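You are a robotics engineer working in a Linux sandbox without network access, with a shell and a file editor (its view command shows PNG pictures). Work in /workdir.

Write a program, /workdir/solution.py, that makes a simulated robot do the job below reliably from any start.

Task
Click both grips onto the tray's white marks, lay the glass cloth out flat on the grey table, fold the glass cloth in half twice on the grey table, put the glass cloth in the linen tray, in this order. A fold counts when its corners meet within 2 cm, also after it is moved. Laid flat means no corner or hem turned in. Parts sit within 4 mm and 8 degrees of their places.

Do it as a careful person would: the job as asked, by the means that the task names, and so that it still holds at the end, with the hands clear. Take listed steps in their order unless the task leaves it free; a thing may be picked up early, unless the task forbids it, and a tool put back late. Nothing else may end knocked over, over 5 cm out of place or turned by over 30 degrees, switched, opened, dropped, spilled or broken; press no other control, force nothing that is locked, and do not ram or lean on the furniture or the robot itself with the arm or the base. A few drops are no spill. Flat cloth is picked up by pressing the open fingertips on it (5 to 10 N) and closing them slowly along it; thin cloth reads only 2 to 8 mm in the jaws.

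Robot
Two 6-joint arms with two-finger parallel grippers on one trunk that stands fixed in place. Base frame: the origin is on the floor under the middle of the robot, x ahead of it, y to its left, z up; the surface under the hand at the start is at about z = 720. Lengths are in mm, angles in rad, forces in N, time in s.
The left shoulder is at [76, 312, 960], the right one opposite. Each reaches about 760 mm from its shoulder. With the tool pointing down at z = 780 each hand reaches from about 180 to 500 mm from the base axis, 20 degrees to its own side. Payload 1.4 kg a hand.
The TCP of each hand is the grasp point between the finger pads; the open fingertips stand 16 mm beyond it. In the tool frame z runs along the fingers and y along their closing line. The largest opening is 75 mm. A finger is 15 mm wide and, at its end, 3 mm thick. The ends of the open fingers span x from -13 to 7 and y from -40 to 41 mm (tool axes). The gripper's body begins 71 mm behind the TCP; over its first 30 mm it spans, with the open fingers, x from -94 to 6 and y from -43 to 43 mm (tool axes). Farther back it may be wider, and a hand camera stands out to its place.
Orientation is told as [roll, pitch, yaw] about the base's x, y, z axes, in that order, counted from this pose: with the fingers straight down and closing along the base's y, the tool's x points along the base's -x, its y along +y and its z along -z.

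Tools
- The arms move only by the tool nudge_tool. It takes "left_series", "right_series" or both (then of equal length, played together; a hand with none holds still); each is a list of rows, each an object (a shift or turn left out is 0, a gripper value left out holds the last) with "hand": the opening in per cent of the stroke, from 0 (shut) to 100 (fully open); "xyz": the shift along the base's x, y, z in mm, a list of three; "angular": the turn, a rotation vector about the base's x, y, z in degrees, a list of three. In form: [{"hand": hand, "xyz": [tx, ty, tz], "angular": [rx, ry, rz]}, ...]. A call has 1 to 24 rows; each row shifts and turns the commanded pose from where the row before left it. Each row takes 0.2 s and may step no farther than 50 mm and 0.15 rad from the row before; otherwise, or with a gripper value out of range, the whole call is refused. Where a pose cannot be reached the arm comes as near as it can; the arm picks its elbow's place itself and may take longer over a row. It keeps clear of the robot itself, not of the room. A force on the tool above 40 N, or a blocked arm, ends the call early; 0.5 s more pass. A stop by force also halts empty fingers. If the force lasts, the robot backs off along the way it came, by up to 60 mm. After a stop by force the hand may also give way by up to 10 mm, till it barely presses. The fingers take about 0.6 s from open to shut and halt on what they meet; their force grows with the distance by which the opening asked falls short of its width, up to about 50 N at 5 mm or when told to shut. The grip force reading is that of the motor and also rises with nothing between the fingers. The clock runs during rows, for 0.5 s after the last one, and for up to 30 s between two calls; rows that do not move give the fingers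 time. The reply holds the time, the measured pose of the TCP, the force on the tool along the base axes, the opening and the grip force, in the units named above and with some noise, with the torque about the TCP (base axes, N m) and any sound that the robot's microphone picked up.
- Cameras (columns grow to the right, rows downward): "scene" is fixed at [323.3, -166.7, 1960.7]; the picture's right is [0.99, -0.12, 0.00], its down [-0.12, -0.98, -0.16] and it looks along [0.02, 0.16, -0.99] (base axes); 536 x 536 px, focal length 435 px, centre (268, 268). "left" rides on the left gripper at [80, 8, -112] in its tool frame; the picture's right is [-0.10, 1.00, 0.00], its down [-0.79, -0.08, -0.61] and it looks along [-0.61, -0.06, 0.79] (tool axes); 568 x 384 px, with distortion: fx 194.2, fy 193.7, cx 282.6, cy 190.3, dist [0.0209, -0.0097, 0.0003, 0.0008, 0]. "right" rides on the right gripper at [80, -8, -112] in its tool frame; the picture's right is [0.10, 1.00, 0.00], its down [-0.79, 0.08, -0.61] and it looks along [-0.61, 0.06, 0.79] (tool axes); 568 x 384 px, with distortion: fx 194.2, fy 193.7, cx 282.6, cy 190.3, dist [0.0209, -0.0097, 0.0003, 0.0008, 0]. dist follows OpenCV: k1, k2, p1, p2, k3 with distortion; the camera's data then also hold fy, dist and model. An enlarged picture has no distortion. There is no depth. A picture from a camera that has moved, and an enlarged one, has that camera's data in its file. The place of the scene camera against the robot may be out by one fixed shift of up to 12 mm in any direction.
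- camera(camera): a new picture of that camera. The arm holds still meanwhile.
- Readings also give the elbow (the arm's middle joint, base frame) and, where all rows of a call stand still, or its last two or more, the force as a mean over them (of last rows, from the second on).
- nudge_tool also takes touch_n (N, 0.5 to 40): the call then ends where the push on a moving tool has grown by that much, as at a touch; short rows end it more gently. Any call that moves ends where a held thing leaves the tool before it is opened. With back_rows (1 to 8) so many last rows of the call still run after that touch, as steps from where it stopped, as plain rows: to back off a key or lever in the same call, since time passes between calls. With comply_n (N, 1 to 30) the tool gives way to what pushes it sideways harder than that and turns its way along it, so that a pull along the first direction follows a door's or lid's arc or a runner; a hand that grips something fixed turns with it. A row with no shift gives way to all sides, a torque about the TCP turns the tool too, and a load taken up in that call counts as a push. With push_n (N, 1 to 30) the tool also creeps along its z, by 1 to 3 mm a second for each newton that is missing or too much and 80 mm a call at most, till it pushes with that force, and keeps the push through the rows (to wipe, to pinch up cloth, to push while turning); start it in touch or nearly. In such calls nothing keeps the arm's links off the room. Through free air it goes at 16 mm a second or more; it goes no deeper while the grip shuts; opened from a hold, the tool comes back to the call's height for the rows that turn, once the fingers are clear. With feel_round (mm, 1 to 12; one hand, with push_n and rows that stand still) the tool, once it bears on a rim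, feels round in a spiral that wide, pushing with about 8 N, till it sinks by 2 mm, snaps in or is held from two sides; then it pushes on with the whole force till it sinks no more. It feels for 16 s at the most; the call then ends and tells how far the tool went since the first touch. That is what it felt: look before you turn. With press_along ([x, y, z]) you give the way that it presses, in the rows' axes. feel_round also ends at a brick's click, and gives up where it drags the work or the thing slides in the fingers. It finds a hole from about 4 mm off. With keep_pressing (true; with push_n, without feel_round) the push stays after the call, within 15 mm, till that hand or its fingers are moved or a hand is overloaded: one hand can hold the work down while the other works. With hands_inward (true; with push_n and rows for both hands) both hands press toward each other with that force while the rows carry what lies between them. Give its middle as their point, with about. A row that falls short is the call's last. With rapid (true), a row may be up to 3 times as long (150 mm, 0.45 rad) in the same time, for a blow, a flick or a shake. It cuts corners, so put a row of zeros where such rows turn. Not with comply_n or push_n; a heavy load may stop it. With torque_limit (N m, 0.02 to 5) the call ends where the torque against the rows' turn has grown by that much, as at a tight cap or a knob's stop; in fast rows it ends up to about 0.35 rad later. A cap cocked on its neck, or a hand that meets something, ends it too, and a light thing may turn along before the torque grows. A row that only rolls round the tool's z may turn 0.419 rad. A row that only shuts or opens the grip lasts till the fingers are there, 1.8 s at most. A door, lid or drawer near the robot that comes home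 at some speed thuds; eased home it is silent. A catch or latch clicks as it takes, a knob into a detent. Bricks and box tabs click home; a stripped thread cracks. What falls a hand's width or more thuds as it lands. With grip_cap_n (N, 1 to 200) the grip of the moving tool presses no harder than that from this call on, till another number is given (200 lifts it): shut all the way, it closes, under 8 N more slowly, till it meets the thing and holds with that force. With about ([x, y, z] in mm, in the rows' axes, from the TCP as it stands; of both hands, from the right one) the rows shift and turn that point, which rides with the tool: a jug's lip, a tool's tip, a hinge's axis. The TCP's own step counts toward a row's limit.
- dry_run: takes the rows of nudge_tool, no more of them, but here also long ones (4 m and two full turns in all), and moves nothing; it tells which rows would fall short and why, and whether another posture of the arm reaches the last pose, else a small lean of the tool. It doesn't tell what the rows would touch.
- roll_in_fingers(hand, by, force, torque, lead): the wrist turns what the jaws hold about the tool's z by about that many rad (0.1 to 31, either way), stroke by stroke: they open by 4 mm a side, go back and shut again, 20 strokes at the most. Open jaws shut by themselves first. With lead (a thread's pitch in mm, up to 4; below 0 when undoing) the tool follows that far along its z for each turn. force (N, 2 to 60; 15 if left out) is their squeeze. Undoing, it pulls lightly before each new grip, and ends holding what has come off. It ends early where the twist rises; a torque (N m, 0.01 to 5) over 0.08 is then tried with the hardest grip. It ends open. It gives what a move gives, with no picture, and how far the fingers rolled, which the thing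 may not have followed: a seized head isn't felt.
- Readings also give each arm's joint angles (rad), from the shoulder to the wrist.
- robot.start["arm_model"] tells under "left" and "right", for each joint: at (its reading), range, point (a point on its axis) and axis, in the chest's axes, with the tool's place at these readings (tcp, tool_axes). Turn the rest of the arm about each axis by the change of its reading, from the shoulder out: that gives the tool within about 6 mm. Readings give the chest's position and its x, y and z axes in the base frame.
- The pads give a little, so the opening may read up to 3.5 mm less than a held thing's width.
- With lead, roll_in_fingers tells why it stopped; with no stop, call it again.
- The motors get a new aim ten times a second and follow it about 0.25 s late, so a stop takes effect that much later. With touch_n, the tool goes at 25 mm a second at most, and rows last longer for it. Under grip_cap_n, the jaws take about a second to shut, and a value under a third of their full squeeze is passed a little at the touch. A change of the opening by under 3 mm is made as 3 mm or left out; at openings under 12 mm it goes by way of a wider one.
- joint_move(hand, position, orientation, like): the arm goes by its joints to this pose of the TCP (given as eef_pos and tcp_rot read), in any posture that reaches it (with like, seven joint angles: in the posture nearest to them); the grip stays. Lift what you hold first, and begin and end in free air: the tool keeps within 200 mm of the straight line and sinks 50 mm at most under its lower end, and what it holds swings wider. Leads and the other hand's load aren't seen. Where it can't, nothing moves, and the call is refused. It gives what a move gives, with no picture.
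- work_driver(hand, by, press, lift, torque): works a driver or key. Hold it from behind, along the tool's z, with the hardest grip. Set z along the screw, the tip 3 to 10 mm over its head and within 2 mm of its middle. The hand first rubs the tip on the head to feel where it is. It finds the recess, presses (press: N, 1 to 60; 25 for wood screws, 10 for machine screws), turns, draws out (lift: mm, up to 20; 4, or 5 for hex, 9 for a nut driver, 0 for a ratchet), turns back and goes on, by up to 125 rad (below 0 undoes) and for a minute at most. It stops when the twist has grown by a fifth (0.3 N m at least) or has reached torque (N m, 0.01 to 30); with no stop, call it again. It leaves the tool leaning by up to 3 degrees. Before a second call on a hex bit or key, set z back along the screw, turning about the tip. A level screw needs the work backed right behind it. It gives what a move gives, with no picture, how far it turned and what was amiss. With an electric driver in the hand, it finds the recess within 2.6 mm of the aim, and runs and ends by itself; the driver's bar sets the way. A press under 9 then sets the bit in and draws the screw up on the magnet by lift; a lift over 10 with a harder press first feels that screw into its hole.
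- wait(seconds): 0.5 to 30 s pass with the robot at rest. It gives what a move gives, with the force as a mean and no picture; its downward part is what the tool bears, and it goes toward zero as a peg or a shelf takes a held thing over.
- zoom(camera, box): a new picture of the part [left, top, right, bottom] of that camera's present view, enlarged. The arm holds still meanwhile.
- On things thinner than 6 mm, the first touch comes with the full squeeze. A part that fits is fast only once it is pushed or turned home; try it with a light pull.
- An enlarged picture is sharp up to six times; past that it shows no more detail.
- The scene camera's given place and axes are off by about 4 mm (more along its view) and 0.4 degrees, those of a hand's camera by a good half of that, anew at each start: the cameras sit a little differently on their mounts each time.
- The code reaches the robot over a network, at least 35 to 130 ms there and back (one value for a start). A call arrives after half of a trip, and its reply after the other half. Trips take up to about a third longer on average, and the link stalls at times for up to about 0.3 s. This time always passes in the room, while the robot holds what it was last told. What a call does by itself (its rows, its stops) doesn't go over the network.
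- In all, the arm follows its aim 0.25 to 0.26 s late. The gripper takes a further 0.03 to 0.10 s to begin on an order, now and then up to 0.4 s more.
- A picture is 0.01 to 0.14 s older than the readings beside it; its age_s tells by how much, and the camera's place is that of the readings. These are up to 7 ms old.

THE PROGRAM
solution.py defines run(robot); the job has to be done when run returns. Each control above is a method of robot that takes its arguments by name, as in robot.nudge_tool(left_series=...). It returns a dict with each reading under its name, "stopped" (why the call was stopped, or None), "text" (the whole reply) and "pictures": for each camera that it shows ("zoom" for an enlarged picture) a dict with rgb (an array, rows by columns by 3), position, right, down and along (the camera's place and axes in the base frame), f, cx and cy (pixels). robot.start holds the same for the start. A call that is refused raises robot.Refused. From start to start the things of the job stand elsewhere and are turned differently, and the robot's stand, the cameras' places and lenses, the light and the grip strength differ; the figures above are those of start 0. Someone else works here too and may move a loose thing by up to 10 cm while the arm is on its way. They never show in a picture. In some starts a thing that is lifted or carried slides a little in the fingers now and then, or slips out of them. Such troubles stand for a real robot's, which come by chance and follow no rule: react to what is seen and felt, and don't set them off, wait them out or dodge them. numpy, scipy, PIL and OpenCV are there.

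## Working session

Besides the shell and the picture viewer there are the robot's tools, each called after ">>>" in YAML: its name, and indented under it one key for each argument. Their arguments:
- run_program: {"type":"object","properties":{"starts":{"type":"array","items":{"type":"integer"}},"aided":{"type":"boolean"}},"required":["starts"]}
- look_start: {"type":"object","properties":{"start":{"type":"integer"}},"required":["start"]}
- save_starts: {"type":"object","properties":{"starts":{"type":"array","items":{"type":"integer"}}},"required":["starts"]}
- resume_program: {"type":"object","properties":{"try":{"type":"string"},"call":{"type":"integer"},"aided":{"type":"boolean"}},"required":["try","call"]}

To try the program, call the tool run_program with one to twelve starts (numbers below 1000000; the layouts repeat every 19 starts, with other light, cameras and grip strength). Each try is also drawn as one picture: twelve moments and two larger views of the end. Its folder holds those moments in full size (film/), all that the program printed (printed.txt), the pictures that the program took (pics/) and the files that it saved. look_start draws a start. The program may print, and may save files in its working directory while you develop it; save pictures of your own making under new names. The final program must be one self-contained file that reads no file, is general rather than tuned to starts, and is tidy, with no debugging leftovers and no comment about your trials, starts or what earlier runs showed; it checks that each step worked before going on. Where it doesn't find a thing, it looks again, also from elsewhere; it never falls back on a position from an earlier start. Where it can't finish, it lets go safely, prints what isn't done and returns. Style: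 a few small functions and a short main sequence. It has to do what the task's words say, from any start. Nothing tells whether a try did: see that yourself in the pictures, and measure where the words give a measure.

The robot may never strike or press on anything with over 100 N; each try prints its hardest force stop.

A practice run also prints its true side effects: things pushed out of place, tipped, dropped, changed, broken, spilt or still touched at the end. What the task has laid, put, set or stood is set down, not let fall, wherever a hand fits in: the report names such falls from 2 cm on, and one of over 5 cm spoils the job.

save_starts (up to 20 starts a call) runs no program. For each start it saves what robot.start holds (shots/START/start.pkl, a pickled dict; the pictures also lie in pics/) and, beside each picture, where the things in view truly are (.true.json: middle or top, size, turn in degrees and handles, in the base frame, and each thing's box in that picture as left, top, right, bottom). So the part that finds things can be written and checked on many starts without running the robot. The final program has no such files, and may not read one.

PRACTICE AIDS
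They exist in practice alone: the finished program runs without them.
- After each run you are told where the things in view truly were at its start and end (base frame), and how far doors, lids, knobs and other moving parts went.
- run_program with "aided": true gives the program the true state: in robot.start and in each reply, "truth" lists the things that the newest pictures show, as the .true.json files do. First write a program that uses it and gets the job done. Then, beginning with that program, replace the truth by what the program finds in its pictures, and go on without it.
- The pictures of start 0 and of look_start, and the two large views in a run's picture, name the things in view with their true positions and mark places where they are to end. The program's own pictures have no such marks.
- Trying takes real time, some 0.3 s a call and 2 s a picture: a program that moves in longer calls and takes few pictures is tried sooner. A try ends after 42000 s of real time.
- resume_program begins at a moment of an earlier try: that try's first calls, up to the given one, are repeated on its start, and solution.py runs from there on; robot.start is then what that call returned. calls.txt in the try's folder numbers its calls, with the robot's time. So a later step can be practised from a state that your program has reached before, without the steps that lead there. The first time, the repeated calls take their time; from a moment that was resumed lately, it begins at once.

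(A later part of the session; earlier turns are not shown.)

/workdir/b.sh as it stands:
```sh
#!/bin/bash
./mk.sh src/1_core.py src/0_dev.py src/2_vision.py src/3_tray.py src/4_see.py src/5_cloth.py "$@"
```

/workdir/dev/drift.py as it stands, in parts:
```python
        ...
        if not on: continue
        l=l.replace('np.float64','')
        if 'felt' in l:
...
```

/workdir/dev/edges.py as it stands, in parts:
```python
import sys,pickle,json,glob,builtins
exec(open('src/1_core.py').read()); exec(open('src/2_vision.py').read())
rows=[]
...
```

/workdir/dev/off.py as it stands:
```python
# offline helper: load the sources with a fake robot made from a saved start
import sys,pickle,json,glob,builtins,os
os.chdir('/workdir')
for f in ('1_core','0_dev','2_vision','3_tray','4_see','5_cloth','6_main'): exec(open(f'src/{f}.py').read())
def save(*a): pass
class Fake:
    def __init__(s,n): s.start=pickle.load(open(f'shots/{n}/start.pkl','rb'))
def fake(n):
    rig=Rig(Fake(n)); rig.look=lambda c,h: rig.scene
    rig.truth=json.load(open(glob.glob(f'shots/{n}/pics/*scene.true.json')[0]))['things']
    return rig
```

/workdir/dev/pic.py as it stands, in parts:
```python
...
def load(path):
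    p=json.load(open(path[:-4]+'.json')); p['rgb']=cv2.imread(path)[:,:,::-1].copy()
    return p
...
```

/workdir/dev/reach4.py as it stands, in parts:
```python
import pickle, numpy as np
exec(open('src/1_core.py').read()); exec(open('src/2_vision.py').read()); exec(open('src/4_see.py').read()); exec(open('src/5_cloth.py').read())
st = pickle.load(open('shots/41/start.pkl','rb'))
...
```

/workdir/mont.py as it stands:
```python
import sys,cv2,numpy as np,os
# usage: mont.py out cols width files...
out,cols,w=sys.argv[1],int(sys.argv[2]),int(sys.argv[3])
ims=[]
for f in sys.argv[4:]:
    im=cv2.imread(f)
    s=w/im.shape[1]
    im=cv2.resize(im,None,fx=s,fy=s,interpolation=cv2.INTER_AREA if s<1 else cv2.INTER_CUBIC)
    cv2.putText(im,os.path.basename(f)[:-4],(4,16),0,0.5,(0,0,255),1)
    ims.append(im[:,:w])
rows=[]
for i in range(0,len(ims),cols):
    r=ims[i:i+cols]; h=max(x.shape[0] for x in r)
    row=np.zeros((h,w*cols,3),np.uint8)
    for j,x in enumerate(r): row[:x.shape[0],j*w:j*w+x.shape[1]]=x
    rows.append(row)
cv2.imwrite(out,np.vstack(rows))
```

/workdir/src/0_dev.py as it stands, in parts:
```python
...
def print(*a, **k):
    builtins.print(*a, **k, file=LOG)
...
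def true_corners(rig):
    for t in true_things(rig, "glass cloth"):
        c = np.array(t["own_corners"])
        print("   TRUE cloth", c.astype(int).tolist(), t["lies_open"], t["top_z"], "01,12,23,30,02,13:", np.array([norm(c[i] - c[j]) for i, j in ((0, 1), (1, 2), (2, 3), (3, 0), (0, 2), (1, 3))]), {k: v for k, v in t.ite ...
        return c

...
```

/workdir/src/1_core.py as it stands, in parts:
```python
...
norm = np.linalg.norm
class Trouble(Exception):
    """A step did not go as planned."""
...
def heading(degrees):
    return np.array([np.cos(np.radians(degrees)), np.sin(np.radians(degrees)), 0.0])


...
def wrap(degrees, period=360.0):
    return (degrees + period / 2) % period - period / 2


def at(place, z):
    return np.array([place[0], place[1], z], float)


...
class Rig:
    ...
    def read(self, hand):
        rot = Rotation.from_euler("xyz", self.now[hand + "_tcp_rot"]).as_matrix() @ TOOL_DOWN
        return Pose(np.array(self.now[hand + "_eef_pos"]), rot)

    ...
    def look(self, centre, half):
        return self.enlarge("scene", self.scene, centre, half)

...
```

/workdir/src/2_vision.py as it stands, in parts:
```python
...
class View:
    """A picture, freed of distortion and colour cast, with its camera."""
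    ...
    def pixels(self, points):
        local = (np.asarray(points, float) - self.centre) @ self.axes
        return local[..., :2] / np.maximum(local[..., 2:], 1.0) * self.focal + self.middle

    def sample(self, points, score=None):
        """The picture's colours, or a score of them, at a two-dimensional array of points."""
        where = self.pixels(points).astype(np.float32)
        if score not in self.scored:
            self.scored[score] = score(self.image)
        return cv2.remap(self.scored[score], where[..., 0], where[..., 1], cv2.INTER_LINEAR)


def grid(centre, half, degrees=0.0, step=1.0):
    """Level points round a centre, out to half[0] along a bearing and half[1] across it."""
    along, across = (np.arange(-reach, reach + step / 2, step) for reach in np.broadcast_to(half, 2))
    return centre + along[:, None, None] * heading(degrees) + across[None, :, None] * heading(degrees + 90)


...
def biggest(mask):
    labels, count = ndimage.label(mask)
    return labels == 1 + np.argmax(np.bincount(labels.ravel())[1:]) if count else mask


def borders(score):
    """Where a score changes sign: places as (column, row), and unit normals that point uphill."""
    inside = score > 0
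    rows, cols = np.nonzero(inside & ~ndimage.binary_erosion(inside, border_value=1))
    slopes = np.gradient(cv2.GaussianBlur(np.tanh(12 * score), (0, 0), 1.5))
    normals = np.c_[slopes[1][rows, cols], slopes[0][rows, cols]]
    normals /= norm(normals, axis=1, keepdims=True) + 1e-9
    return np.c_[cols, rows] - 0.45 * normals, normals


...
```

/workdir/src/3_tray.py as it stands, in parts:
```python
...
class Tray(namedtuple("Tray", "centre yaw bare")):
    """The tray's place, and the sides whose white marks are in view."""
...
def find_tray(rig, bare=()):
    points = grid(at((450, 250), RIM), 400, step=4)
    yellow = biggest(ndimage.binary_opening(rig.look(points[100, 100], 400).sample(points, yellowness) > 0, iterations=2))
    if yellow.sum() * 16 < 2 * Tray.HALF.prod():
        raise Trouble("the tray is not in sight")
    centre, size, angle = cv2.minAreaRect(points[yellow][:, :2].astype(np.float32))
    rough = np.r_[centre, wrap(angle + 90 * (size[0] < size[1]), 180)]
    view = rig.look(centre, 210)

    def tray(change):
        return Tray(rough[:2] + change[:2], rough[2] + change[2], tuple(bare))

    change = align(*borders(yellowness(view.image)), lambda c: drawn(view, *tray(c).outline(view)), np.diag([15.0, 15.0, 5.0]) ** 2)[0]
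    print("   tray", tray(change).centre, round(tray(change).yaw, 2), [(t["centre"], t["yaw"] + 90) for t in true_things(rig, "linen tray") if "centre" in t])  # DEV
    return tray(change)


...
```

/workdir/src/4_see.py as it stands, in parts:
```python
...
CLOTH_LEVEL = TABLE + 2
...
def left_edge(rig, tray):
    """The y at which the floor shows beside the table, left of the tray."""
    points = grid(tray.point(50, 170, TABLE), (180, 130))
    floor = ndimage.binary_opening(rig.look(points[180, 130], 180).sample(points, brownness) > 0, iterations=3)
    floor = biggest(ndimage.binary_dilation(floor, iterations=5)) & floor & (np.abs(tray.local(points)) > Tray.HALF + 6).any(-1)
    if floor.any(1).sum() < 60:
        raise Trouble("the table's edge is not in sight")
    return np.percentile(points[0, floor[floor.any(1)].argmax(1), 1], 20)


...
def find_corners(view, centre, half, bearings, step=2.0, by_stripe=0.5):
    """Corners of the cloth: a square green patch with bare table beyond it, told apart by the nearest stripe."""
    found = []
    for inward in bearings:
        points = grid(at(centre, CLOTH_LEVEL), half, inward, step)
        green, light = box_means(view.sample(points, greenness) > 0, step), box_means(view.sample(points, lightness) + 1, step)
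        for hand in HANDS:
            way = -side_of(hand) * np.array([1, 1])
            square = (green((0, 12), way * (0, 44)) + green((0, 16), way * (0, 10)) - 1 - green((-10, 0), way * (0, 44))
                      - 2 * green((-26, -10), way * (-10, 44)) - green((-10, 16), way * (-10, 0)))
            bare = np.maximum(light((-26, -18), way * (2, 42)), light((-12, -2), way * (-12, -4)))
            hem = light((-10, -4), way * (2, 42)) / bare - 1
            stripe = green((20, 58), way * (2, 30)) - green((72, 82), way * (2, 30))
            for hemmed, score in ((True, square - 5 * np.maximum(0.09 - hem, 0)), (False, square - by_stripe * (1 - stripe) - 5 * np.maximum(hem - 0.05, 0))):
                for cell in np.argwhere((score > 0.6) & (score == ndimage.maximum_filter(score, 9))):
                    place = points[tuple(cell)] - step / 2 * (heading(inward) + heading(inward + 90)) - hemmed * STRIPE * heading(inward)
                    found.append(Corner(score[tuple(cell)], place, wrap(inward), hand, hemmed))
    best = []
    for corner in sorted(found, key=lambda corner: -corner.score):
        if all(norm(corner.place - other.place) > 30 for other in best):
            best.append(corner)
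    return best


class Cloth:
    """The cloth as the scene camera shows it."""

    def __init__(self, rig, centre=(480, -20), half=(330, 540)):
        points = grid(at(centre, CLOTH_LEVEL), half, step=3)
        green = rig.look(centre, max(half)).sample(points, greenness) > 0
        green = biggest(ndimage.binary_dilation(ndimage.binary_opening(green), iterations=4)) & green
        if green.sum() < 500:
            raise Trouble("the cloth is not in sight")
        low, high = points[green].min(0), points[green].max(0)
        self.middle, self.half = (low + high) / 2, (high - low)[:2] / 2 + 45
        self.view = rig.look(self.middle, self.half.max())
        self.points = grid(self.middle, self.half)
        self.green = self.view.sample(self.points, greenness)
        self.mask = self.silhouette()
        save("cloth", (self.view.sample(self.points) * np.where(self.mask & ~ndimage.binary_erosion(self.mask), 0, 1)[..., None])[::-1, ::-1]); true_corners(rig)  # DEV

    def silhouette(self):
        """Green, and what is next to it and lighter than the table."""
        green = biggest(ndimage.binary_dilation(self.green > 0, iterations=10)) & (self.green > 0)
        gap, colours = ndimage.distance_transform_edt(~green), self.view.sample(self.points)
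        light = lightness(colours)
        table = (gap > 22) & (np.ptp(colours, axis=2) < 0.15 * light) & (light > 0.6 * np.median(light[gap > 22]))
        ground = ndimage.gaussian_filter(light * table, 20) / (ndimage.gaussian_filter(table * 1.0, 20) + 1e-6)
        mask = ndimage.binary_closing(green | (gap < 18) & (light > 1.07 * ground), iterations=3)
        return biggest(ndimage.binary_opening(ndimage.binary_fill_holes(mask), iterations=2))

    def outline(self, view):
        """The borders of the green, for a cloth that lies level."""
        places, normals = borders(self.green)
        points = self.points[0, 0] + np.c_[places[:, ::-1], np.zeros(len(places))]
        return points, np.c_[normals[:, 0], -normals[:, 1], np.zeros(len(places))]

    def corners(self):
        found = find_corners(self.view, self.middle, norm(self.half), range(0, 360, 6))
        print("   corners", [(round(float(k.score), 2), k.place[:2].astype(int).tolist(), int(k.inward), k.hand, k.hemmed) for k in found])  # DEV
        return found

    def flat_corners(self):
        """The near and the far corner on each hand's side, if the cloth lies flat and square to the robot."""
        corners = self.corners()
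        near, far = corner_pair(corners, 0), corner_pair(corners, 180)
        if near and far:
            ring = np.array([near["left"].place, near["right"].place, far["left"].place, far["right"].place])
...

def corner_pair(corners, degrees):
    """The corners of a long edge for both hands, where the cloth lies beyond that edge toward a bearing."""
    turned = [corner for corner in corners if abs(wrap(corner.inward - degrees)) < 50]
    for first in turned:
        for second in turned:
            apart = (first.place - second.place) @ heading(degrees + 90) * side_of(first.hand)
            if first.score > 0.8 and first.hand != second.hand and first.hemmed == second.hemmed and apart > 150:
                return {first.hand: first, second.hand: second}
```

View /workdir/m.png

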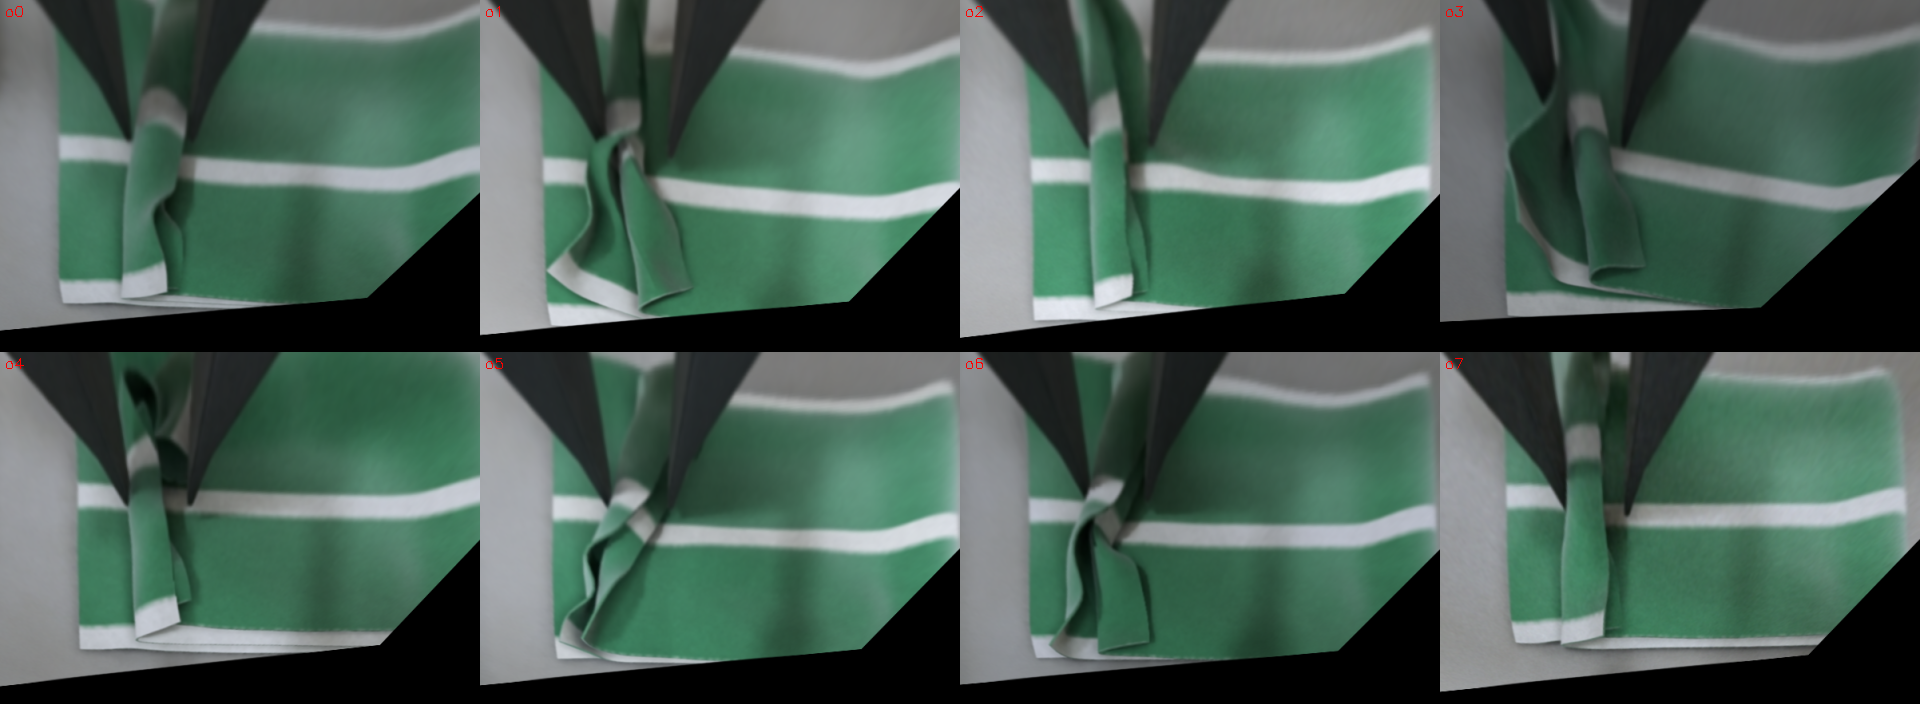

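```bash
cd /workdir; cat > dev/t5.py <<'E'
exec(open('/workdir/dev/off.py').read())
import builtins
for d in sorted(glob.glob('shots/*'),key=lambda d:int(d.split('/')[1])):
    s=pickle.load(open(d+'/start.pkl','rb')); out=[]
    T=json.load(open(glob.glob(d+'/pics/*scene.true.json')[0]))['things']
    c=[t for t in T if t['name']=='glass cloth'][0]; cc=np.array(c['own_corners'])
    for cam in ('scene','left','right'):
        v=View(s['pictures'][cam]); rgb=s['pictures'][cam]['rgb'].astype(np.float32)
        pts=grid(at((450,-50),720),(150,250),0,5); px=v.pixels(pts).astype(np.float32)
        col=cv2.remap(rgb,px[...,0],px[...,1],cv2.INTER_LINEAR).reshape(-1,3); g=col[(np.ptp(col,axis=1)<0.25*col.max(1))&(col.max(1)>60)]
        out.append(np.percentile(g,75,axis=0).astype(int).tolist() if len(g)>20 else None)
    builtins.print(d[6:],out,cc[0].astype(int),(cc[3]-cc[0]).astype(int)[:2], np.round(s['pictures']['scene']['position']))
E
python3 dev/t5.py; python3 mont.py m.png 3 600 runs/156_start59/d*cloth.png $(ls runs/156_start45/d*cloth.png | sed -n 3p) $(ls runs/156_start45/pics/*zoom.png | tail -3 | head -2) shots/59/pics/*_right.png shots/59/pics/*_scene.png
```

```text
0 [[181, 187, 181], [163, 163, 154], [177, 176, 164]] [ 434 -154  721] [-109 -206] [ 323. -167. 1961.]
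1 [[191, 184, 168], [172, 161, 145], [177, 175, 158]] [ 434 -154  721] [-109 -206] [ 206. -120. 1962.]
2 [[164, 163, 152], [149, 151, 145], [173, 176, 169]] [ 384 -104  721] [-109 -206] [ 657.  262. 1974.]
3 [[138, 151, 140], [153, 155, 142], [156, 161, 144]] [ 434 -104  721] [-109 -206] [ 581.  318. 1973.]
4 [[153, 151, 140], [125, 119, 107], [129, 125, 113]] [ 384 -154  721] [-109 -206] [  68. -150. 1950.]
5 [[170, 166, 152], [163, 154, 138], [180, 175, 157]] [ 434 -154  721] [-109 -206] [ 813.   67. 1962.]
6 [[156, 154, 144], [133, 136, 127], [142, 147, 140]] [384 -54 721] [-109 -206] [ 502.  393. 1963.]
7 [[162, 160, 150], [165, 155, 142], [143, 153, 145]] [ 384 -104  721] [-109 -206] [ 213. -292. 1945.]
8 [[184, 185, 174], [196, 196, 184], [159, 167, 158]] [ 434 -154  721] [-109 -206] [ 579.  303. 1955.]
9 [[176, 173, 163], [193, 192, 179], [169, 167, 155]] [ 484 -204  721] [-109 -206] [ 638.  142. 1962.]
10 [[173, 168, 159], [184, 183, 166], [191, 183, 171]] [384 -54 721] [-109 -206] [ 338.  -46. 2010.]
11 [[171, 169, 160], [138, 139, 130], [165, 169, 160]] [ 384 -104  721] [-109 -206] [ 505.  312. 1956.]
12 [[138, 138, 130], [147, 152, 147], [141, 144, 139]] [ 484 -154  721] [-109 -206] [ 836.  283. 1926.]
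13 [[162, 160, 147], [159, 162, 149], [169, 174, 161]] [384 -54 721] [-109 -206] [ 506.  134. 2015.]
14 [[145, 147, 141], [162, 163, 150], [168, 165, 152]] [ 434 -154  721] [-109 -206] [ 690.  198. 1970.]
15 [[176, 177, 165], [174, 169, 156], [163, 160, 146]] [ 434 -154  721] [-109 -206] [ 318. -169. 1983.]
16 [[162, 170, 157], [159, 161, 149], [139, 144, 132]] [384 -54 721] [-109 -206] [ 377.   -6. 1986.]
17 [[174, 170, 156], [177, 171, 158], [157, 160, 153]] [384 -54 721] [-109 -206] [ 382.  104. 2015.]
18 [[170, 171, 152], [183, 175, 153], [155, 154, 134]] [ 434 -154  721] [-109 -206] [ 434.   24. 2001.]
19 [[176, 175, 163], [114, 115, 107], [165, 166, 156]] [ 434 -154  721] [-109 -206] [ 254. -227. 1935.]
20 [[177, 168, 151], [174, 168, 152], [196, 177, 152]] [ 434 -154  721] [-109 -206] [ 518.   94. 1984.]
21 [[193, 189, 173], [183, 174, 154], [171, 171, 157]] [ 384 -104  721] [-109 -206] [ 182.  -33. 1982.]
22 [[150, 153, 151], [170, 167, 161], [156, 157, 155]] [ 434 -104  721] [-109 -206] [ 412.   23. 2015.]
23 [[173, 178, 166], [162, 159, 146], [193, 181, 153]] [ 384 -154  721] [-109 -206] [ 742.  250. 1922.]
24 [[176, 182, 173], [181, 175, 162], [186, 183, 174]] [ 434 -154  721] [-109 -206] [ 234. -259. 1922.]
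25 [[147, 138, 120], [168, 163, 142], [148, 145, 128]] [384 -54 721] [-109 -206] [ 678.  408. 1938.]
26 [[172, 165, 149], [186, 175, 155], [174, 160, 140]] [ 384 -104  721] [-109 -206] [ 686.   82. 1967.]
27 [[121, 124, 120], [163, 166, 160], [170, 174, 172]] [ 434 -154  721] [-109 -206] [ 501.  101. 2014.]
28 [[138, 134, 115], [168, 164, 141], [142, 139, 119]] [ 484 -204  721] [-109 -206] [ 458. -128. 1972.]
29 [[141, 141, 132], [145, 144, 133], [165, 164, 151]] [384 -54 721] [-109 -206] [ 708.  358. 1948.]
30 [[129, 135, 134], [146, 150, 147], [132, 138, 135]] [ 384 -104  721] [-109 -206] [ 781.  246. 1948.]
31 [[185, 192, 180], [229, 222, 201], [186, 185, 168]] [ 484 -154  721] [-109 -206] [ 292.  -71. 1976.]
32 [[178, 170, 148], [211, 210, 191], [161, 160, 148]] [384 -54 721] [-109 -206] [ 526.  365. 1971.]
33 [[128, 126, 118], [170, 169, 156], [147, 151, 140]] [ 434 -154  721] [-109 -206] [ 179.  -79. 1958.]
34 [[158, 157, 143], [149, 157, 145], [167, 166, 147]] [ 434 -154  721] [-109 -206] [ 421.  -93. 2003.]
35 [[152, 141, 124], [158, 155, 140], [172, 159, 140]] [384 -54 721] [-109 -206] [ 702.  331. 1956.]
36 [[156, 154, 142], [167, 161, 149], [158, 155, 145]] [384 -54 721] [-109 -206] [ 715.  386. 1937.]
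37 [[182, 179, 163], [199, 190, 171], [174, 173, 162]] [ 434 -154  721] [-109 -206] [ 290.  226. 1938.]
38 [[164, 156, 148], [138, 141, 138], [139, 142, 139]] [ 434 -154  721] [-109 -206] [ 808.  236. 1945.]
40 [[142, 142, 131], [160, 166, 155], [151, 153, 140]] [ 384 -104  721] [-109 -206] [ 759.  337. 1928.]
41 [[168, 170, 162], [177, 182, 173], [156, 161, 156]] [ 434 -104  721] [-109 -206] [ 261.  -16. 1991.]
42 [[116, 121, 111], [125, 129, 116], [123, 122, 110]] [ 384 -154  721] [-109 -206] [ 808.   13. 1969.]
43 [[170, 174, 163], [151, 146, 141], [187, 189, 180]] [ 434 -154  721] [-109 -206] [ 588.  -18. 2007.]
44 [[163, 162, 148], [202, 195, 175], [169, 171, 155]] [384 -54 721] [-109 -206] [ 262.  -47. 1970.]
45 [[139, 142, 136], [151, 158, 152], [156, 161, 157]] [ 384 -104  721] [-109 -206] [ 467.  -63. 1986.]
46 [[133, 134, 121], [138, 138, 127], [143, 147, 133]] [ 434 -154  721] [-109 -206] [ 733.   38. 2000.]
47 [[182, 176, 165], [180, 183, 177], [187, 184, 174]] [ 484 -204  721] [-109 -206] [ 510.   68. 1989.]
48 [[145, 142, 131], [154, 149, 137], [180, 182, 168]] [384 -54 721] [-109 -206] [ 660.  209. 1992.]
49 [[162, 155, 147], [209, 202, 190], [138, 152, 155]] [ 384 -104  721] [-109 -206] [ 640.  174. 1988.]
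50 [[176, 175, 164], [191, 188, 178], [184, 177, 165]] [ 484 -154  721] [-109 -206] [ 554.   57. 2006.]
51 [[137, 144, 134], [155, 155, 139], [149, 146, 135]] [384 -54 721] [-109 -206] [ 520.  273. 1995.]
52 [[149, 161, 158], [191, 191, 182], [164, 170, 163]] [ 434 -154  721] [-109 -206] [ 179. -123. 1954.]
53 [[162, 163, 148], [204, 203, 184], [149, 159, 145]] [ 434 -154  721] [-109 -206] [ 440. -170. 1998.]
54 [[131, 132, 125], [144, 148, 146], [132, 137, 135]] [384 -54 721] [-109 -206] [ 455.  143. 2016.]
55 [[187, 187, 177], [223, 218, 204], [193, 194, 180]] [384 -54 721] [-109 -206] [ 777.  286. 1946.]
56 [[160, 158, 139], [163, 169, 157], [170, 166, 147]] [ 434 -154  721] [-109 -206] [ 876.  182. 1906.]
57 [[165, 156, 135], [164, 165, 146], [146, 145, 129]] [ 434 -154  721] [-109 -206] [ 464. -188. 1997.]
58 [[159, 163, 158], [171, 169, 159], [147, 151, 144]] [ 434 -154  721] [-109 -206] [ 475. -262. 1984.]
59 [[241, 245, 231], [181, 184, 174], [173, 178, 167]] [ 384 -104  721] [-109 -206] [ 375.  -62. 2012.]
```

View /workdir/m.png

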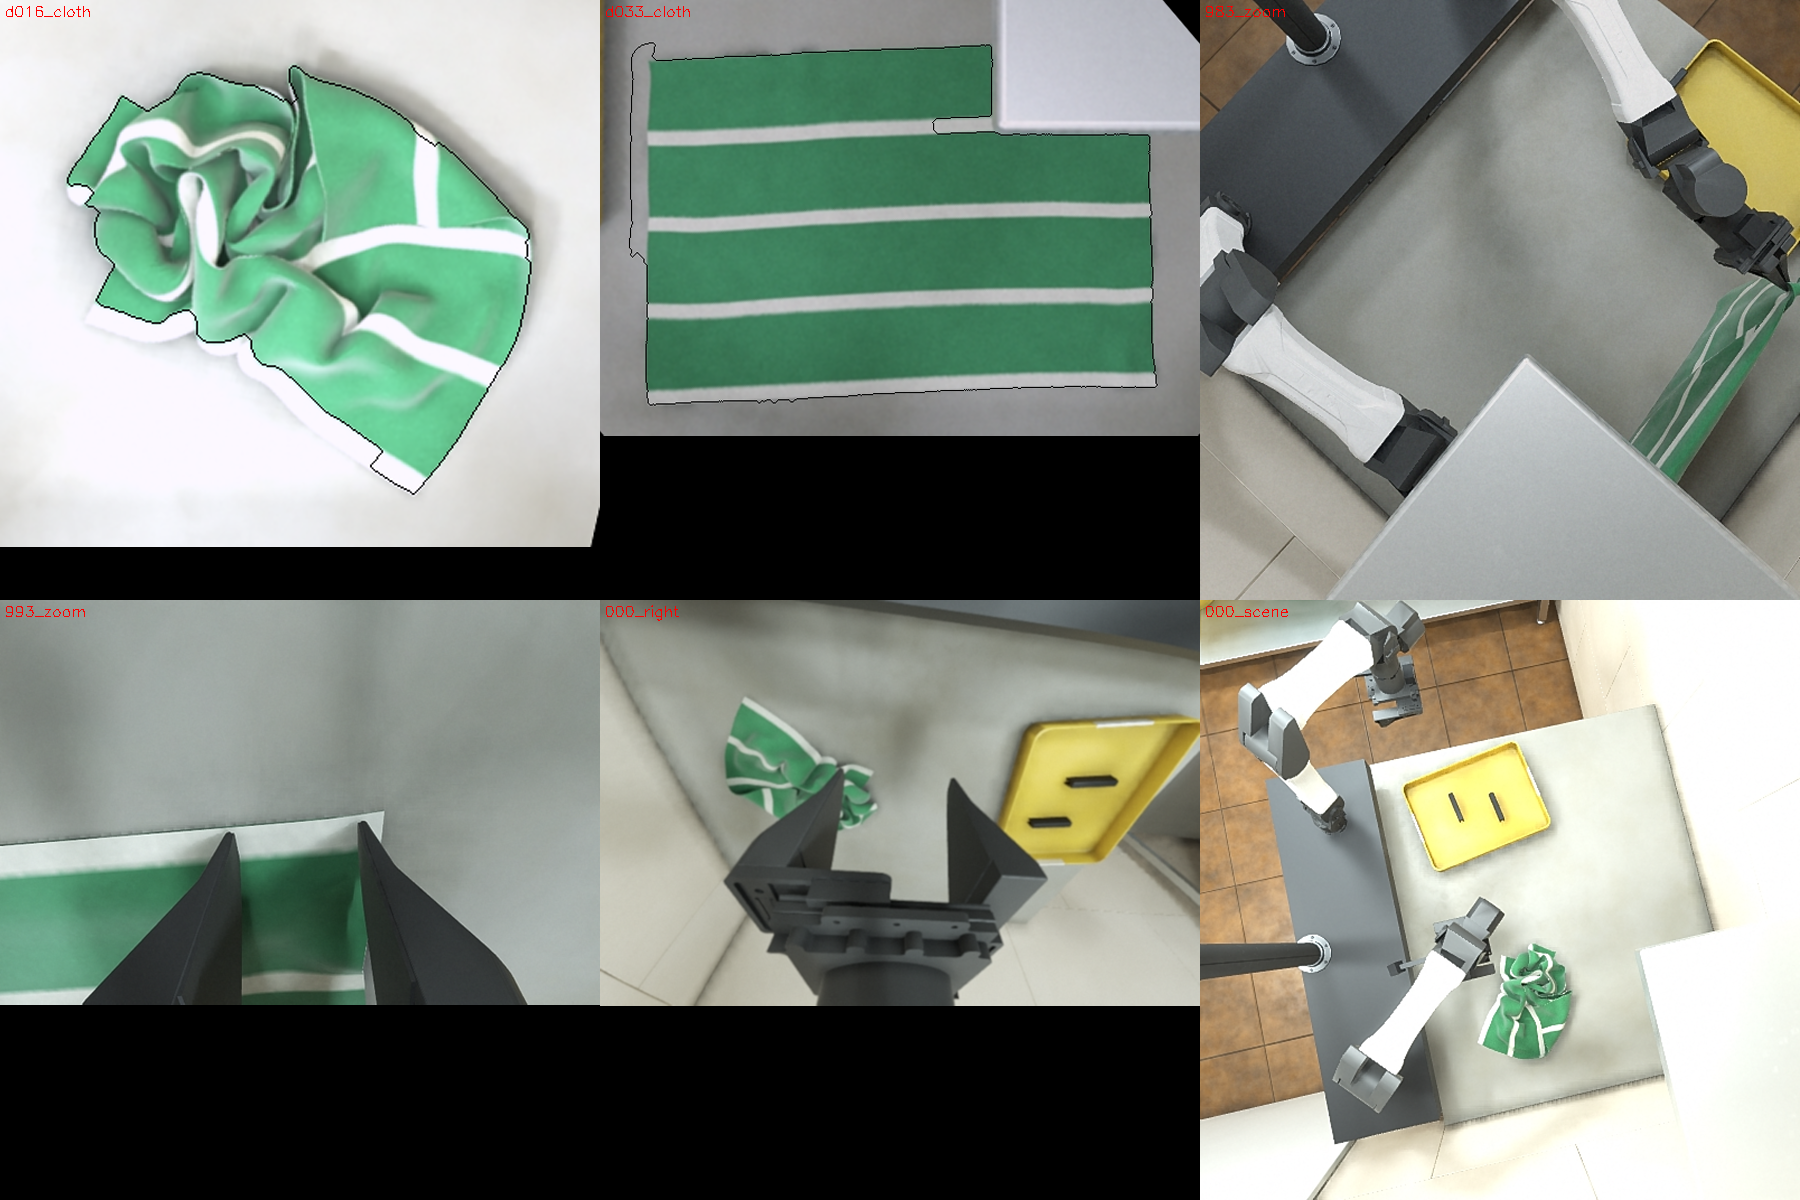

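```bash
cd /workdir; grep -h "Looking again" runs/{095,110,156,064}_start*/log.txt | cut -c1-70 | sort | uniq -c | sort -rn | head -30; echo; grep -h "note:" runs/1[0-5]*_start*/log.txt | sed 's/.*note: [0-9.]* //' | sed 's/[0-9]\+/N/g' | cut -c1-110 | sort | uniq -c | sort -rn | head -20; echo; for s in 40 47 52 54; do grep "edges\|box\|peek under" runs/156_start$s/log.txt | cut -c1-130| head -12; done
```

```text
     35 Looking again: the corner is no longer there.
     18 Looking again: no two corners lie open.
     10 Looking again: the tray is not in sight.
      7 Looking again: a pinch did not take.
      5 Looking again: the fingers do not hold all four layers.
      4 Looking again: the strip's corners are not in sight.
      4 Looking again: stopped in row 5 (right hand): the held thing left the 
      3 Looking again: a place is out of reach.
      2 Looking again: the fingers do not hold the cloth.
      2 Looking again: the cloth is not in sight.
      1 Looking again: stopped in row 4 (right hand): the held thing left the 
      1 Looking again: stopped in row 12 (right hand): the force on the tool p
      1 Looking again: stopped in row 1 (right hand): the held thing left the 
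      1 Looking again: a corner would not be pinched.

    111 ['hardest press of base, trunk or arm so far: N N']
     28 ['heard: snap']
     13 ['stopped in row N (right hand): the held thing left the tool; the commanded pose is now the measured one']
     13 ['stopped in row N (left hand): the held thing left the tool; the commanded pose is now the measured one']
     11 ['the right forearm leant on something, up to N N']
      6 ['left hand out of reach, approached as far as the arm can: row N (row N: joint N at its end (N is at the shou
      4 ['stopped in row N (right hand): the force on the tool passed its limit at N N (the readings are from after th
      3 ['the right forearm leant on something, up to N N', 'hardest press of base, trunk or arm so far: N N']
      2 ['the right forearm leant on something, up to N N', 'stopped in row N (right hand): the arm was blocked; the c
      2 ['left hand out of reach, approached as far as the arm can: row N (row N: the arm would meet the other arm; sh
      2 ['left hand out of reach, approached as far as the arm can: row N (row N: the arm is stretched; short by N.N m
      2 ['hardest press of base, trunk or arm so far: N N', 'stopped in row N (right hand): the held thing left the to
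      2 ["left hand out of reach, approached as far as the arm can: row N (row N: the arm can't take that pose from th
      1 ['the right forearm leant on something, up to N N', 'stopped in row N (right hand): the arm was blocked (forea
      1 ['the right forearm leant on something, up to N N', 'hardest press of base, trunk or arm so far: N N', 'stoppe
      1 ['stopped in row N (left hand): the force on the tool passed its limit at N N (the readings are from after the
      1 ['hardest press of base, trunk or arm so far: N N', 'stopped in row N (right hand): the force on the tool pass
      1 ["right hand out of reach, approached as far as the arm can: row N (row N: the arm can't take that pose from t

   edges 465.0479387358696 [(157.0, 464.0)]
   box [ 432.6 -248.5  722. ] [294.9 191.7] 62.2 folds 0 edge 465.0479387358696
   box [ 432.3 -195.3  722. ] [398.4 222.3] 75.5 folds 0 edge 465.0479387358696
   box [460.9 -75.  722. ] [494.3 324.6] -88.4 folds 0 edge 465.0479387358696
   box [435.5 -77.1 722. ] [496.2 159.5] 89.0 folds 1 edge 465.0479387358696
   box [432.1  39.7 722. ] [254.2 161.6] 87.5 folds 2 edge 465.0479387358696
   box [431.8  37.5 722. ] [252.8 162.8] 88.6 folds 3 edge 465.0479387358696
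   box [353.1 366.2 722. ] [247.  167.9] -89.1 folds 3 edge 465.0479387358696
   peek under [[343, 463, 728]] c0 [268 493 714] 0-3 [-3  3 -9] 1-2 [  2  -2 -15] 0-1 [-9  3  2] 3-2 [-4 -2 -4]
   edges 363.13336966128435 [(257.0, 364.0)]
   box [ 534.7 -353.4  722. ] [295.9 195.7] 62.1 folds 0 edge 363.13336966128435
   box [ 527.9 -301.3  722. ] [392.  237.7] 79.6 folds 0 edge 363.13336966128435
   box [ 458.6 -173.4  722. ] [500.2 323.4] -88.3 folds 0 edge 363.13336966128435
   box [ 436.3 -187.8  722. ] [500.8 156.9] 89.3 folds 1 edge 363.13336966128435
   box [430.  -82.9 722. ] [257.4 160. ] 86.6 folds 2 edge 363.13336966128435
   box [430.1 -84.5 722. ] [256.3 159.7] 88.0 folds 3 edge 363.13336966128435
   box [347.8 263.2 722. ] [245.  156.1] -88.3 folds 3 edge 363.13336966128435
   peek under [[335, 361, 727]] c0 [265 393 717] 0-3 [-17   2  -2] 1-2 [-5  6 -7] 0-1 [-5  0  3] 3-2 [ 7  4 -2]
   box [620.2 245.6 722. ] [249.4 156.2] -2.8 folds 3 edge 363.13336966128435
   edges 402.5785351850375 [(207.0, 414.0)]
   box [ 490.8 -305.8  722. ] [294.2 196.6] 62.0 folds 0 edge 402.5785351850375
   box [ 481.2 -252.   722. ] [389. 238.] 80.7 folds 0 edge 402.5785351850375
   box [ 458.4 -141.5  722. ] [495.1 321.6] -89.6 folds 0 edge 402.5785351850375
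   box [ 438.  -147.7  722. ] [497.3 160. ] -89.3 folds 1 edge 402.5785351850375
   box [430.9 -43.  722. ] [252.7 158.1] 89.0 folds 2 edge 402.5785351850375
   box [429.1 -43.5 722. ] [250.5 156.9] -89.8 folds 3 edge 402.5785351850375
   box [347.9 298.6 722. ] [249.1 156.3] -88.3 folds 3 edge 402.5785351850375
   peek under [[337, 401, 727]] c0 [255 440 722] 0-3 [-7  9 -6] 1-2 [ -5   1 -10] 0-1 [-8  7  1] 3-2 [-6 -1 -3]
   box [348.1 298.2 722. ] [248.5 156.3] -88.5 folds 3 edge 402.5785351850375
   peek under [[337, 400, 726]] c0 [256 440 722] 0-3 [-6  8 -6] 1-2 [ -6   2 -10] 0-1 [-6  7  1] 3-2 [-6  1 -3]
   box [347.9 298.1 722. ] [248.5 156.7] -88.5 folds 3 edge 402.5785351850375
   edges 520.738967323367 [(157.0, 514.0)]
   box [ 441.7 -191.4  722. ] [294.3 193.7] 62.4 folds 0 edge 520.738967323367
   box [ 439.5 -144.5  722. ] [381.  228.5] 76.5 folds 0 edge 520.738967323367
   box [463.2 -32.7 722. ] [499.4 322. ] -88.2 folds 0 edge 520.738967323367
   box [438.8 -44.1 722. ] [498.1 159.5] 89.1 folds 1 edge 520.738967323367
   box [439.7  79.6 722. ] [256.1 160.2] 86.0 folds 2 edge 520.738967323367
   box [441.4  78.5 722. ] [255.5 160.6] 86.6 folds 3 edge 520.738967323367
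   box [352.2 419.3 722. ] [247.9 160.6] -89.0 folds 3 edge 520.738967323367
   peek under [[339, 517, 726]] c0 [254 538 722] 0-3 [-20  -4  -8] 1-2 [-15  -6 -12] 0-1 [-7  3  3] 3-2 [-2  1 -1]
```

```bash
cd /workdir; rm -rf src_old10; cp -r src src_old10; python3 - <<'E'
import re
def sub(f,a,b):
    s=open(f).read(); assert s.count(a)==1,(f,a,s.count(a)); open(f,'w').write(s.replace(a,b))
sub('src/3_tray.py','''    yellow = biggest(ndimage.binary_opening(rig.look(points[100, 100], 400).sample(points, yellowness) > 0, iterations=2))
    if yellow.sum() * 16 < 2 * Tray.HALF.prod():
        raise Trouble("the tray is not in sight")
    centre, size, angle = cv2.minAreaRect(points[yellow][:, :2].astype(np.float32))
    rough = np.r_[centre, wrap(angle + 90 * (size[0] < size[1]), 180)]
''','''    yellow = ndimage.binary_opening(rig.look(points[100, 100], 400).sample(points, yellowness) > 0)
    centre, size, line = rectangle_round(points[cluster(yellow, 8)])
    if np.abs(size - 2 * Tray.HALF).max() > 40:
        raise Trouble("the tray is not in sight")
    rough = np.r_[centre, line]
''')
sub('src/2_vision.py','''def borders(score):''','''def cluster(mask, reach):
    """The biggest group of a mask's patches that come within twice a reach of each other."""
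    return biggest(ndimage.binary_dilation(mask, iterations=reach)) & mask


def rectangle_round(points):
    """The middle, the sides (long one first) and the bearing of the smallest rectangle round level points."""
    centre, size, angle = cv2.minAreaRect(points[:, :2].astype(np.float32))
    return np.array(centre), np.sort(size)[::-1], wrap(angle + 90 * (size[0] < size[1]), 180)


def borders(score):''')
sub('src/4_see.py','''    floor = biggest(ndimage.binary_dilation(floor, iterations=5)) & floor & (''','''    floor = cluster(floor, 5) & (''')
sub('src/4_see.py','''            for hemmed, score in ((True, square - 5 * np.maximum(0.09 - hem, 0)),''','''            contrast = np.minimum(0.09, 255 / bare - 1.11)  # a hem cannot outshine a table that is itself white in the picture
            for hemmed, score in ((True, square - 5 * np.maximum(contrast - hem, 0)),''')
s=open('src/4_see.py').read()
a=s.index('class Cloth:'); b=s.index('def corner_pair')
s=s[:a]+'''class Cloth:
    """The cloth as the scene camera shows it, with the middle, the sides and the bearing of a rectangle round its green."""

    def __init__(self, rig):
        points = grid(at((480, -20), CLOTH_LEVEL), (330, 600), step=3)
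        green = cluster(ndimage.binary_opening(rig.look(points[110, 200], 600).sample(points, greenness) > 0), 5)
        if green.sum() < 500:
            raise Trouble("the cloth is not in sight")
        low, high = points[green].min(0), points[green].max(0)
        middle, half = (low + high) / 2, (high - low)[:2] / 2 + 45
        self.view, self.points = rig.look(middle, half.max()), grid(middle, half)
        self.green = self.view.sample(self.points, greenness)
        centre, self.size, line = rectangle_round(self.points[cluster(ndimage.binary_opening(self.green > 0, iterations=2), 14)])
        self.centre, self.line = at(centre, CLOTH_LEVEL), wrap(line - 90, 180)
        save("cloth", self.view.sample(self.points)[::-1, ::-1]); true_corners(rig)  # DEV

    def measures(self, size, within):
        return np.abs(self.size - size).max() < within

    def point(self, ahead, left):
        """A point of the rectangle, told from -1 to 1 across it and along it."""
        return self.centre + ahead * self.size[1] / 2 * heading(self.line) + left * self.size[0] / 2 * heading(self.line + 90)

    def outline(self, view):
        """The borders of the green, for a cloth that lies level."""
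        places, normals = borders(self.green)
        points = self.points[0, 0] + np.c_[places[:, ::-1], np.zeros(len(places))]
        return points, np.c_[normals[:, 0], -normals[:, 1], np.zeros(len(places))]

    def corners(self):
        found = find_corners(self.view, self.centre, norm(self.size) / 2 + 50, range(0, 360, 6))
        print("   corners", [(round(float(k.score), 2), k.place[:2].astype(int).tolist(), int(k.inward), k.hand, k.hemmed) for k in found])  # DEV
        return found


'''+s[b:]
open('src/4_see.py','w').write(s)
E
grep -n "box()\|cloth.middle\|\.mask\|flat_corners" src/*.py; tail -12 src/4_see.py
```

```text
src/5_cloth.py:286:    centre, size, line = cloth.box()
src/5_cloth.py:336:    centre, size, line = cloth.box()
src/5_cloth.py:370:    centre, size, line = cloth.box()
src/6_main.py:21:            centre, size, line = cloth.box()
src/6_main.py:42:            elif flat := cloth.flat_corners():
        print("   corners", [(round(float(k.score), 2), k.place[:2].astype(int).tolist(), int(k.inward), k.hand, k.hemmed) for k in found])  # DEV
        return found


def corner_pair(corners, degrees):
    """The corners of a long edge for both hands, where the cloth lies beyond that edge toward a bearing."""
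    turned = [corner for corner in corners if abs(wrap(corner.inward - degrees)) < 50]
    for first in turned:
        for second in turned:
            apart = (first.place - second.place) @ heading(degrees + 90) * side_of(first.hand)
            if first.score > 0.8 and first.hand != second.hand and first.hemmed == second.hemmed and apart > 150:
                return {first.hand: first, second.hand: second}
```

```bash
cd /workdir; grep -h -B1 "flat?" runs/{156,148}_start*/log.txt | grep corners | sed 's/np.float64//g' | cut -c1-260 | head -30
```

```text
   corners [(1.0, [610, 168], -174, 'right', False), (0.97, [623, -318], -180, 'left', False), (0.9, [277, 168], 0, 'left', True), (0.85, [292, -324], 6, 'right', True), (0.71, [529, 181], -90, 'left', True)]
   corners [(1.0, [284, 184], 0, 'left', True), (0.98, [631, -149], -180, 'left', False), (0.94, [300, -307], 0, 'right', True), (0.9, [545, -301], -180, 'left', False), (0.88, [614, 183], -174, 'right', False), (0.68, [382, 198], -90, 'right', True), (0.65, [
   corners [(1.0, [617, 187], -174, 'right', False), (0.98, [306, -313], 0, 'right', True), (0.95, [636, -148], -180, 'left', False), (0.91, [286, 175], 6, 'left', True), (0.72, [559, -307], 174, 'left', True), (0.63, [454, 197], -90, 'left', True), (0.62, [53
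   corners [(1.0, [638, -150], -180, 'left', False), (1.0, [618, 190], -174, 'right', False), (0.96, [289, 183], 0, 'left', True), (0.95, [307, -309], 6, 'right', True), (0.7, [534, 203], -84, 'left', True), (0.7, [546, -302], -180, 'left', False), (0.67, [455
   corners [(1.0, [632, -149], -180, 'left', False), (0.98, [296, -303], 0, 'right', True), (0.98, [619, 187], -174, 'right', False), (0.97, [546, -303], -180, 'left', False), (0.96, [288, 186], 0, 'left', True), (0.69, [538, 200], -90, 'left', True), (0.65, [
   corners [(0.94, [304, -313], 0, 'right', True), (0.93, [637, -150], -180, 'left', False), (0.92, [622, 184], -174, 'right', False), (0.92, [288, 172], 6, 'left', True), (0.65, [545, -308], -180, 'left', False), (0.62, [383, 191], -84, 'right', True)]
   corners [(0.97, [545, -307], -180, 'left', False), (0.95, [631, -149], -180, 'left', False), (0.94, [289, 183], 0, 'left', True), (0.91, [296, -310], 6, 'right', True), (0.9, [614, 183], -174, 'right', False), (0.6, [383, 196], -90, 'right', True)]
   corners [(1.0, [298, -306], 0, 'right', True), (1.0, [619, 185], -174, 'right', False), (0.93, [636, -150], -180, 'left', False), (0.9, [546, -306], -180, 'left', False), (0.76, [296, 164], 6, 'left', True)]
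   corners [(0.95, [614, 188], -174, 'right', False), (0.94, [297, -305], 0, 'right', True), (0.94, [633, -150], -180, 'left', False), (0.9, [545, -304], -180, 'left', False), (0.89, [285, 180], 6, 'left', True), (0.64, [451, 197], -90, 'left', True), (0.62, [
   corners [(0.96, [617, 186], -174, 'right', False), (0.96, [286, 179], 0, 'left', True), (0.95, [304, -315], 6, 'right', True), (0.9, [633, -150], -180, 'left', False), (0.8, [545, -306], -180, 'left', False), (0.6, [536, 199], -90, 'left', True)]
   corners [(1.0, [616, 183], -174, 'right', False), (0.95, [283, 175], 0, 'left', True), (0.95, [301, -316], 0, 'right', True), (0.95, [631, -149], -180, 'left', False), (0.9, [545, -309], -180, 'left', False), (0.61, [535, 196], -90, 'left', True)]
   corners [(0.98, [606, 72], -174, 'right', False), (0.97, [621, -418], -180, 'left', False), (0.91, [275, 71], 0, 'left', True), (0.82, [287, -410], -6, 'right', True), (0.68, [525, 85], -90, 'left', True), (0.6, [385, -434], 90, 'left', True)]
   corners [(0.94, [287, -384], 6, 'right', True), (0.92, [612, -389], 174, 'left', False), (0.92, [611, 95], -174, 'right', False), (0.9, [280, 103], 6, 'left', True)]
   corners [(1.0, [625, -277], -180, 'left', False), (1.0, [608, 211], -174, 'right', False), (0.89, [282, 211], 0, 'left', True), (0.88, [299, -283], 6, 'right', True), (0.62, [528, 222], -90, 'left', True)]
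   corners [(0.95, [606, -314], -180, 'left', False), (0.94, [281, 181], 0, 'left', True), (0.9, [609, 166], -174, 'right', False), (0.81, [279, -296], 0, 'right', True), (0.72, [380, 194], -96, 'right', True), (0.65, [532, 184], -96, 'left', True)]
   corners [(0.97, [613, 115], -180, 'right', False), (0.91, [284, 121], 0, 'left', True), (0.89, [288, -367], 6, 'right', True), (0.88, [616, -370], 174, 'left', False)]
   corners [(0.95, [283, 69], 0, 'left', True), (0.94, [612, 64], -174, 'right', False), (0.93, [622, -420], -180, 'left', False), (0.87, [294, -423], 6, 'right', True)]
   corners [(0.95, [604, 179], -174, 'right', False), (0.93, [631, -301], -180, 'left', False), (0.92, [305, -311], 6, 'right', True), (0.87, [273, 169], 6, 'left', True), (0.74, [371, 190], -90, 'right', True)]
   corners [(0.98, [605, -467], 174, 'left', False), (0.95, [608, 18], -174, 'right', False), (0.93, [286, -444], 12, 'right', True), (0.9, [280, 18], 6, 'left', True)]
   corners [(0.97, [611, 21], -174, 'right', False), (0.97, [290, -463], 0, 'right', True), (0.93, [281, 21], 6, 'left', True), (0.92, [615, -467], -180, 'left', False)]
   corners [(0.98, [311, -402], 0, 'right', True), (0.93, [295, 79], 6, 'left', True), (0.89, [625, 81], -174, 'right', False), (0.89, [638, -403], -180, 'left', False), (0.69, [545, 96], -90, 'left', True)]
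   corners [(0.98, [279, 181], 0, 'left', True), (0.97, [612, 164], -180, 'right', False), (0.91, [603, -318], 174, 'left', False), (0.89, [275, -308], 0, 'right', True)]
   corners [(0.97, [590, 167], -174, 'right', False), (0.97, [300, 194], -6, 'left', True), (0.93, [251, -300], 0, 'right', True), (0.92, [582, -323], 174, 'left', False)]
   corners [(1.0, [618, -296], -180, 'left', False), (0.95, [603, 186], -174, 'right', False), (0.93, [274, 187], 0, 'left', True), (0.93, [288, -298], 0, 'right', True)]
```

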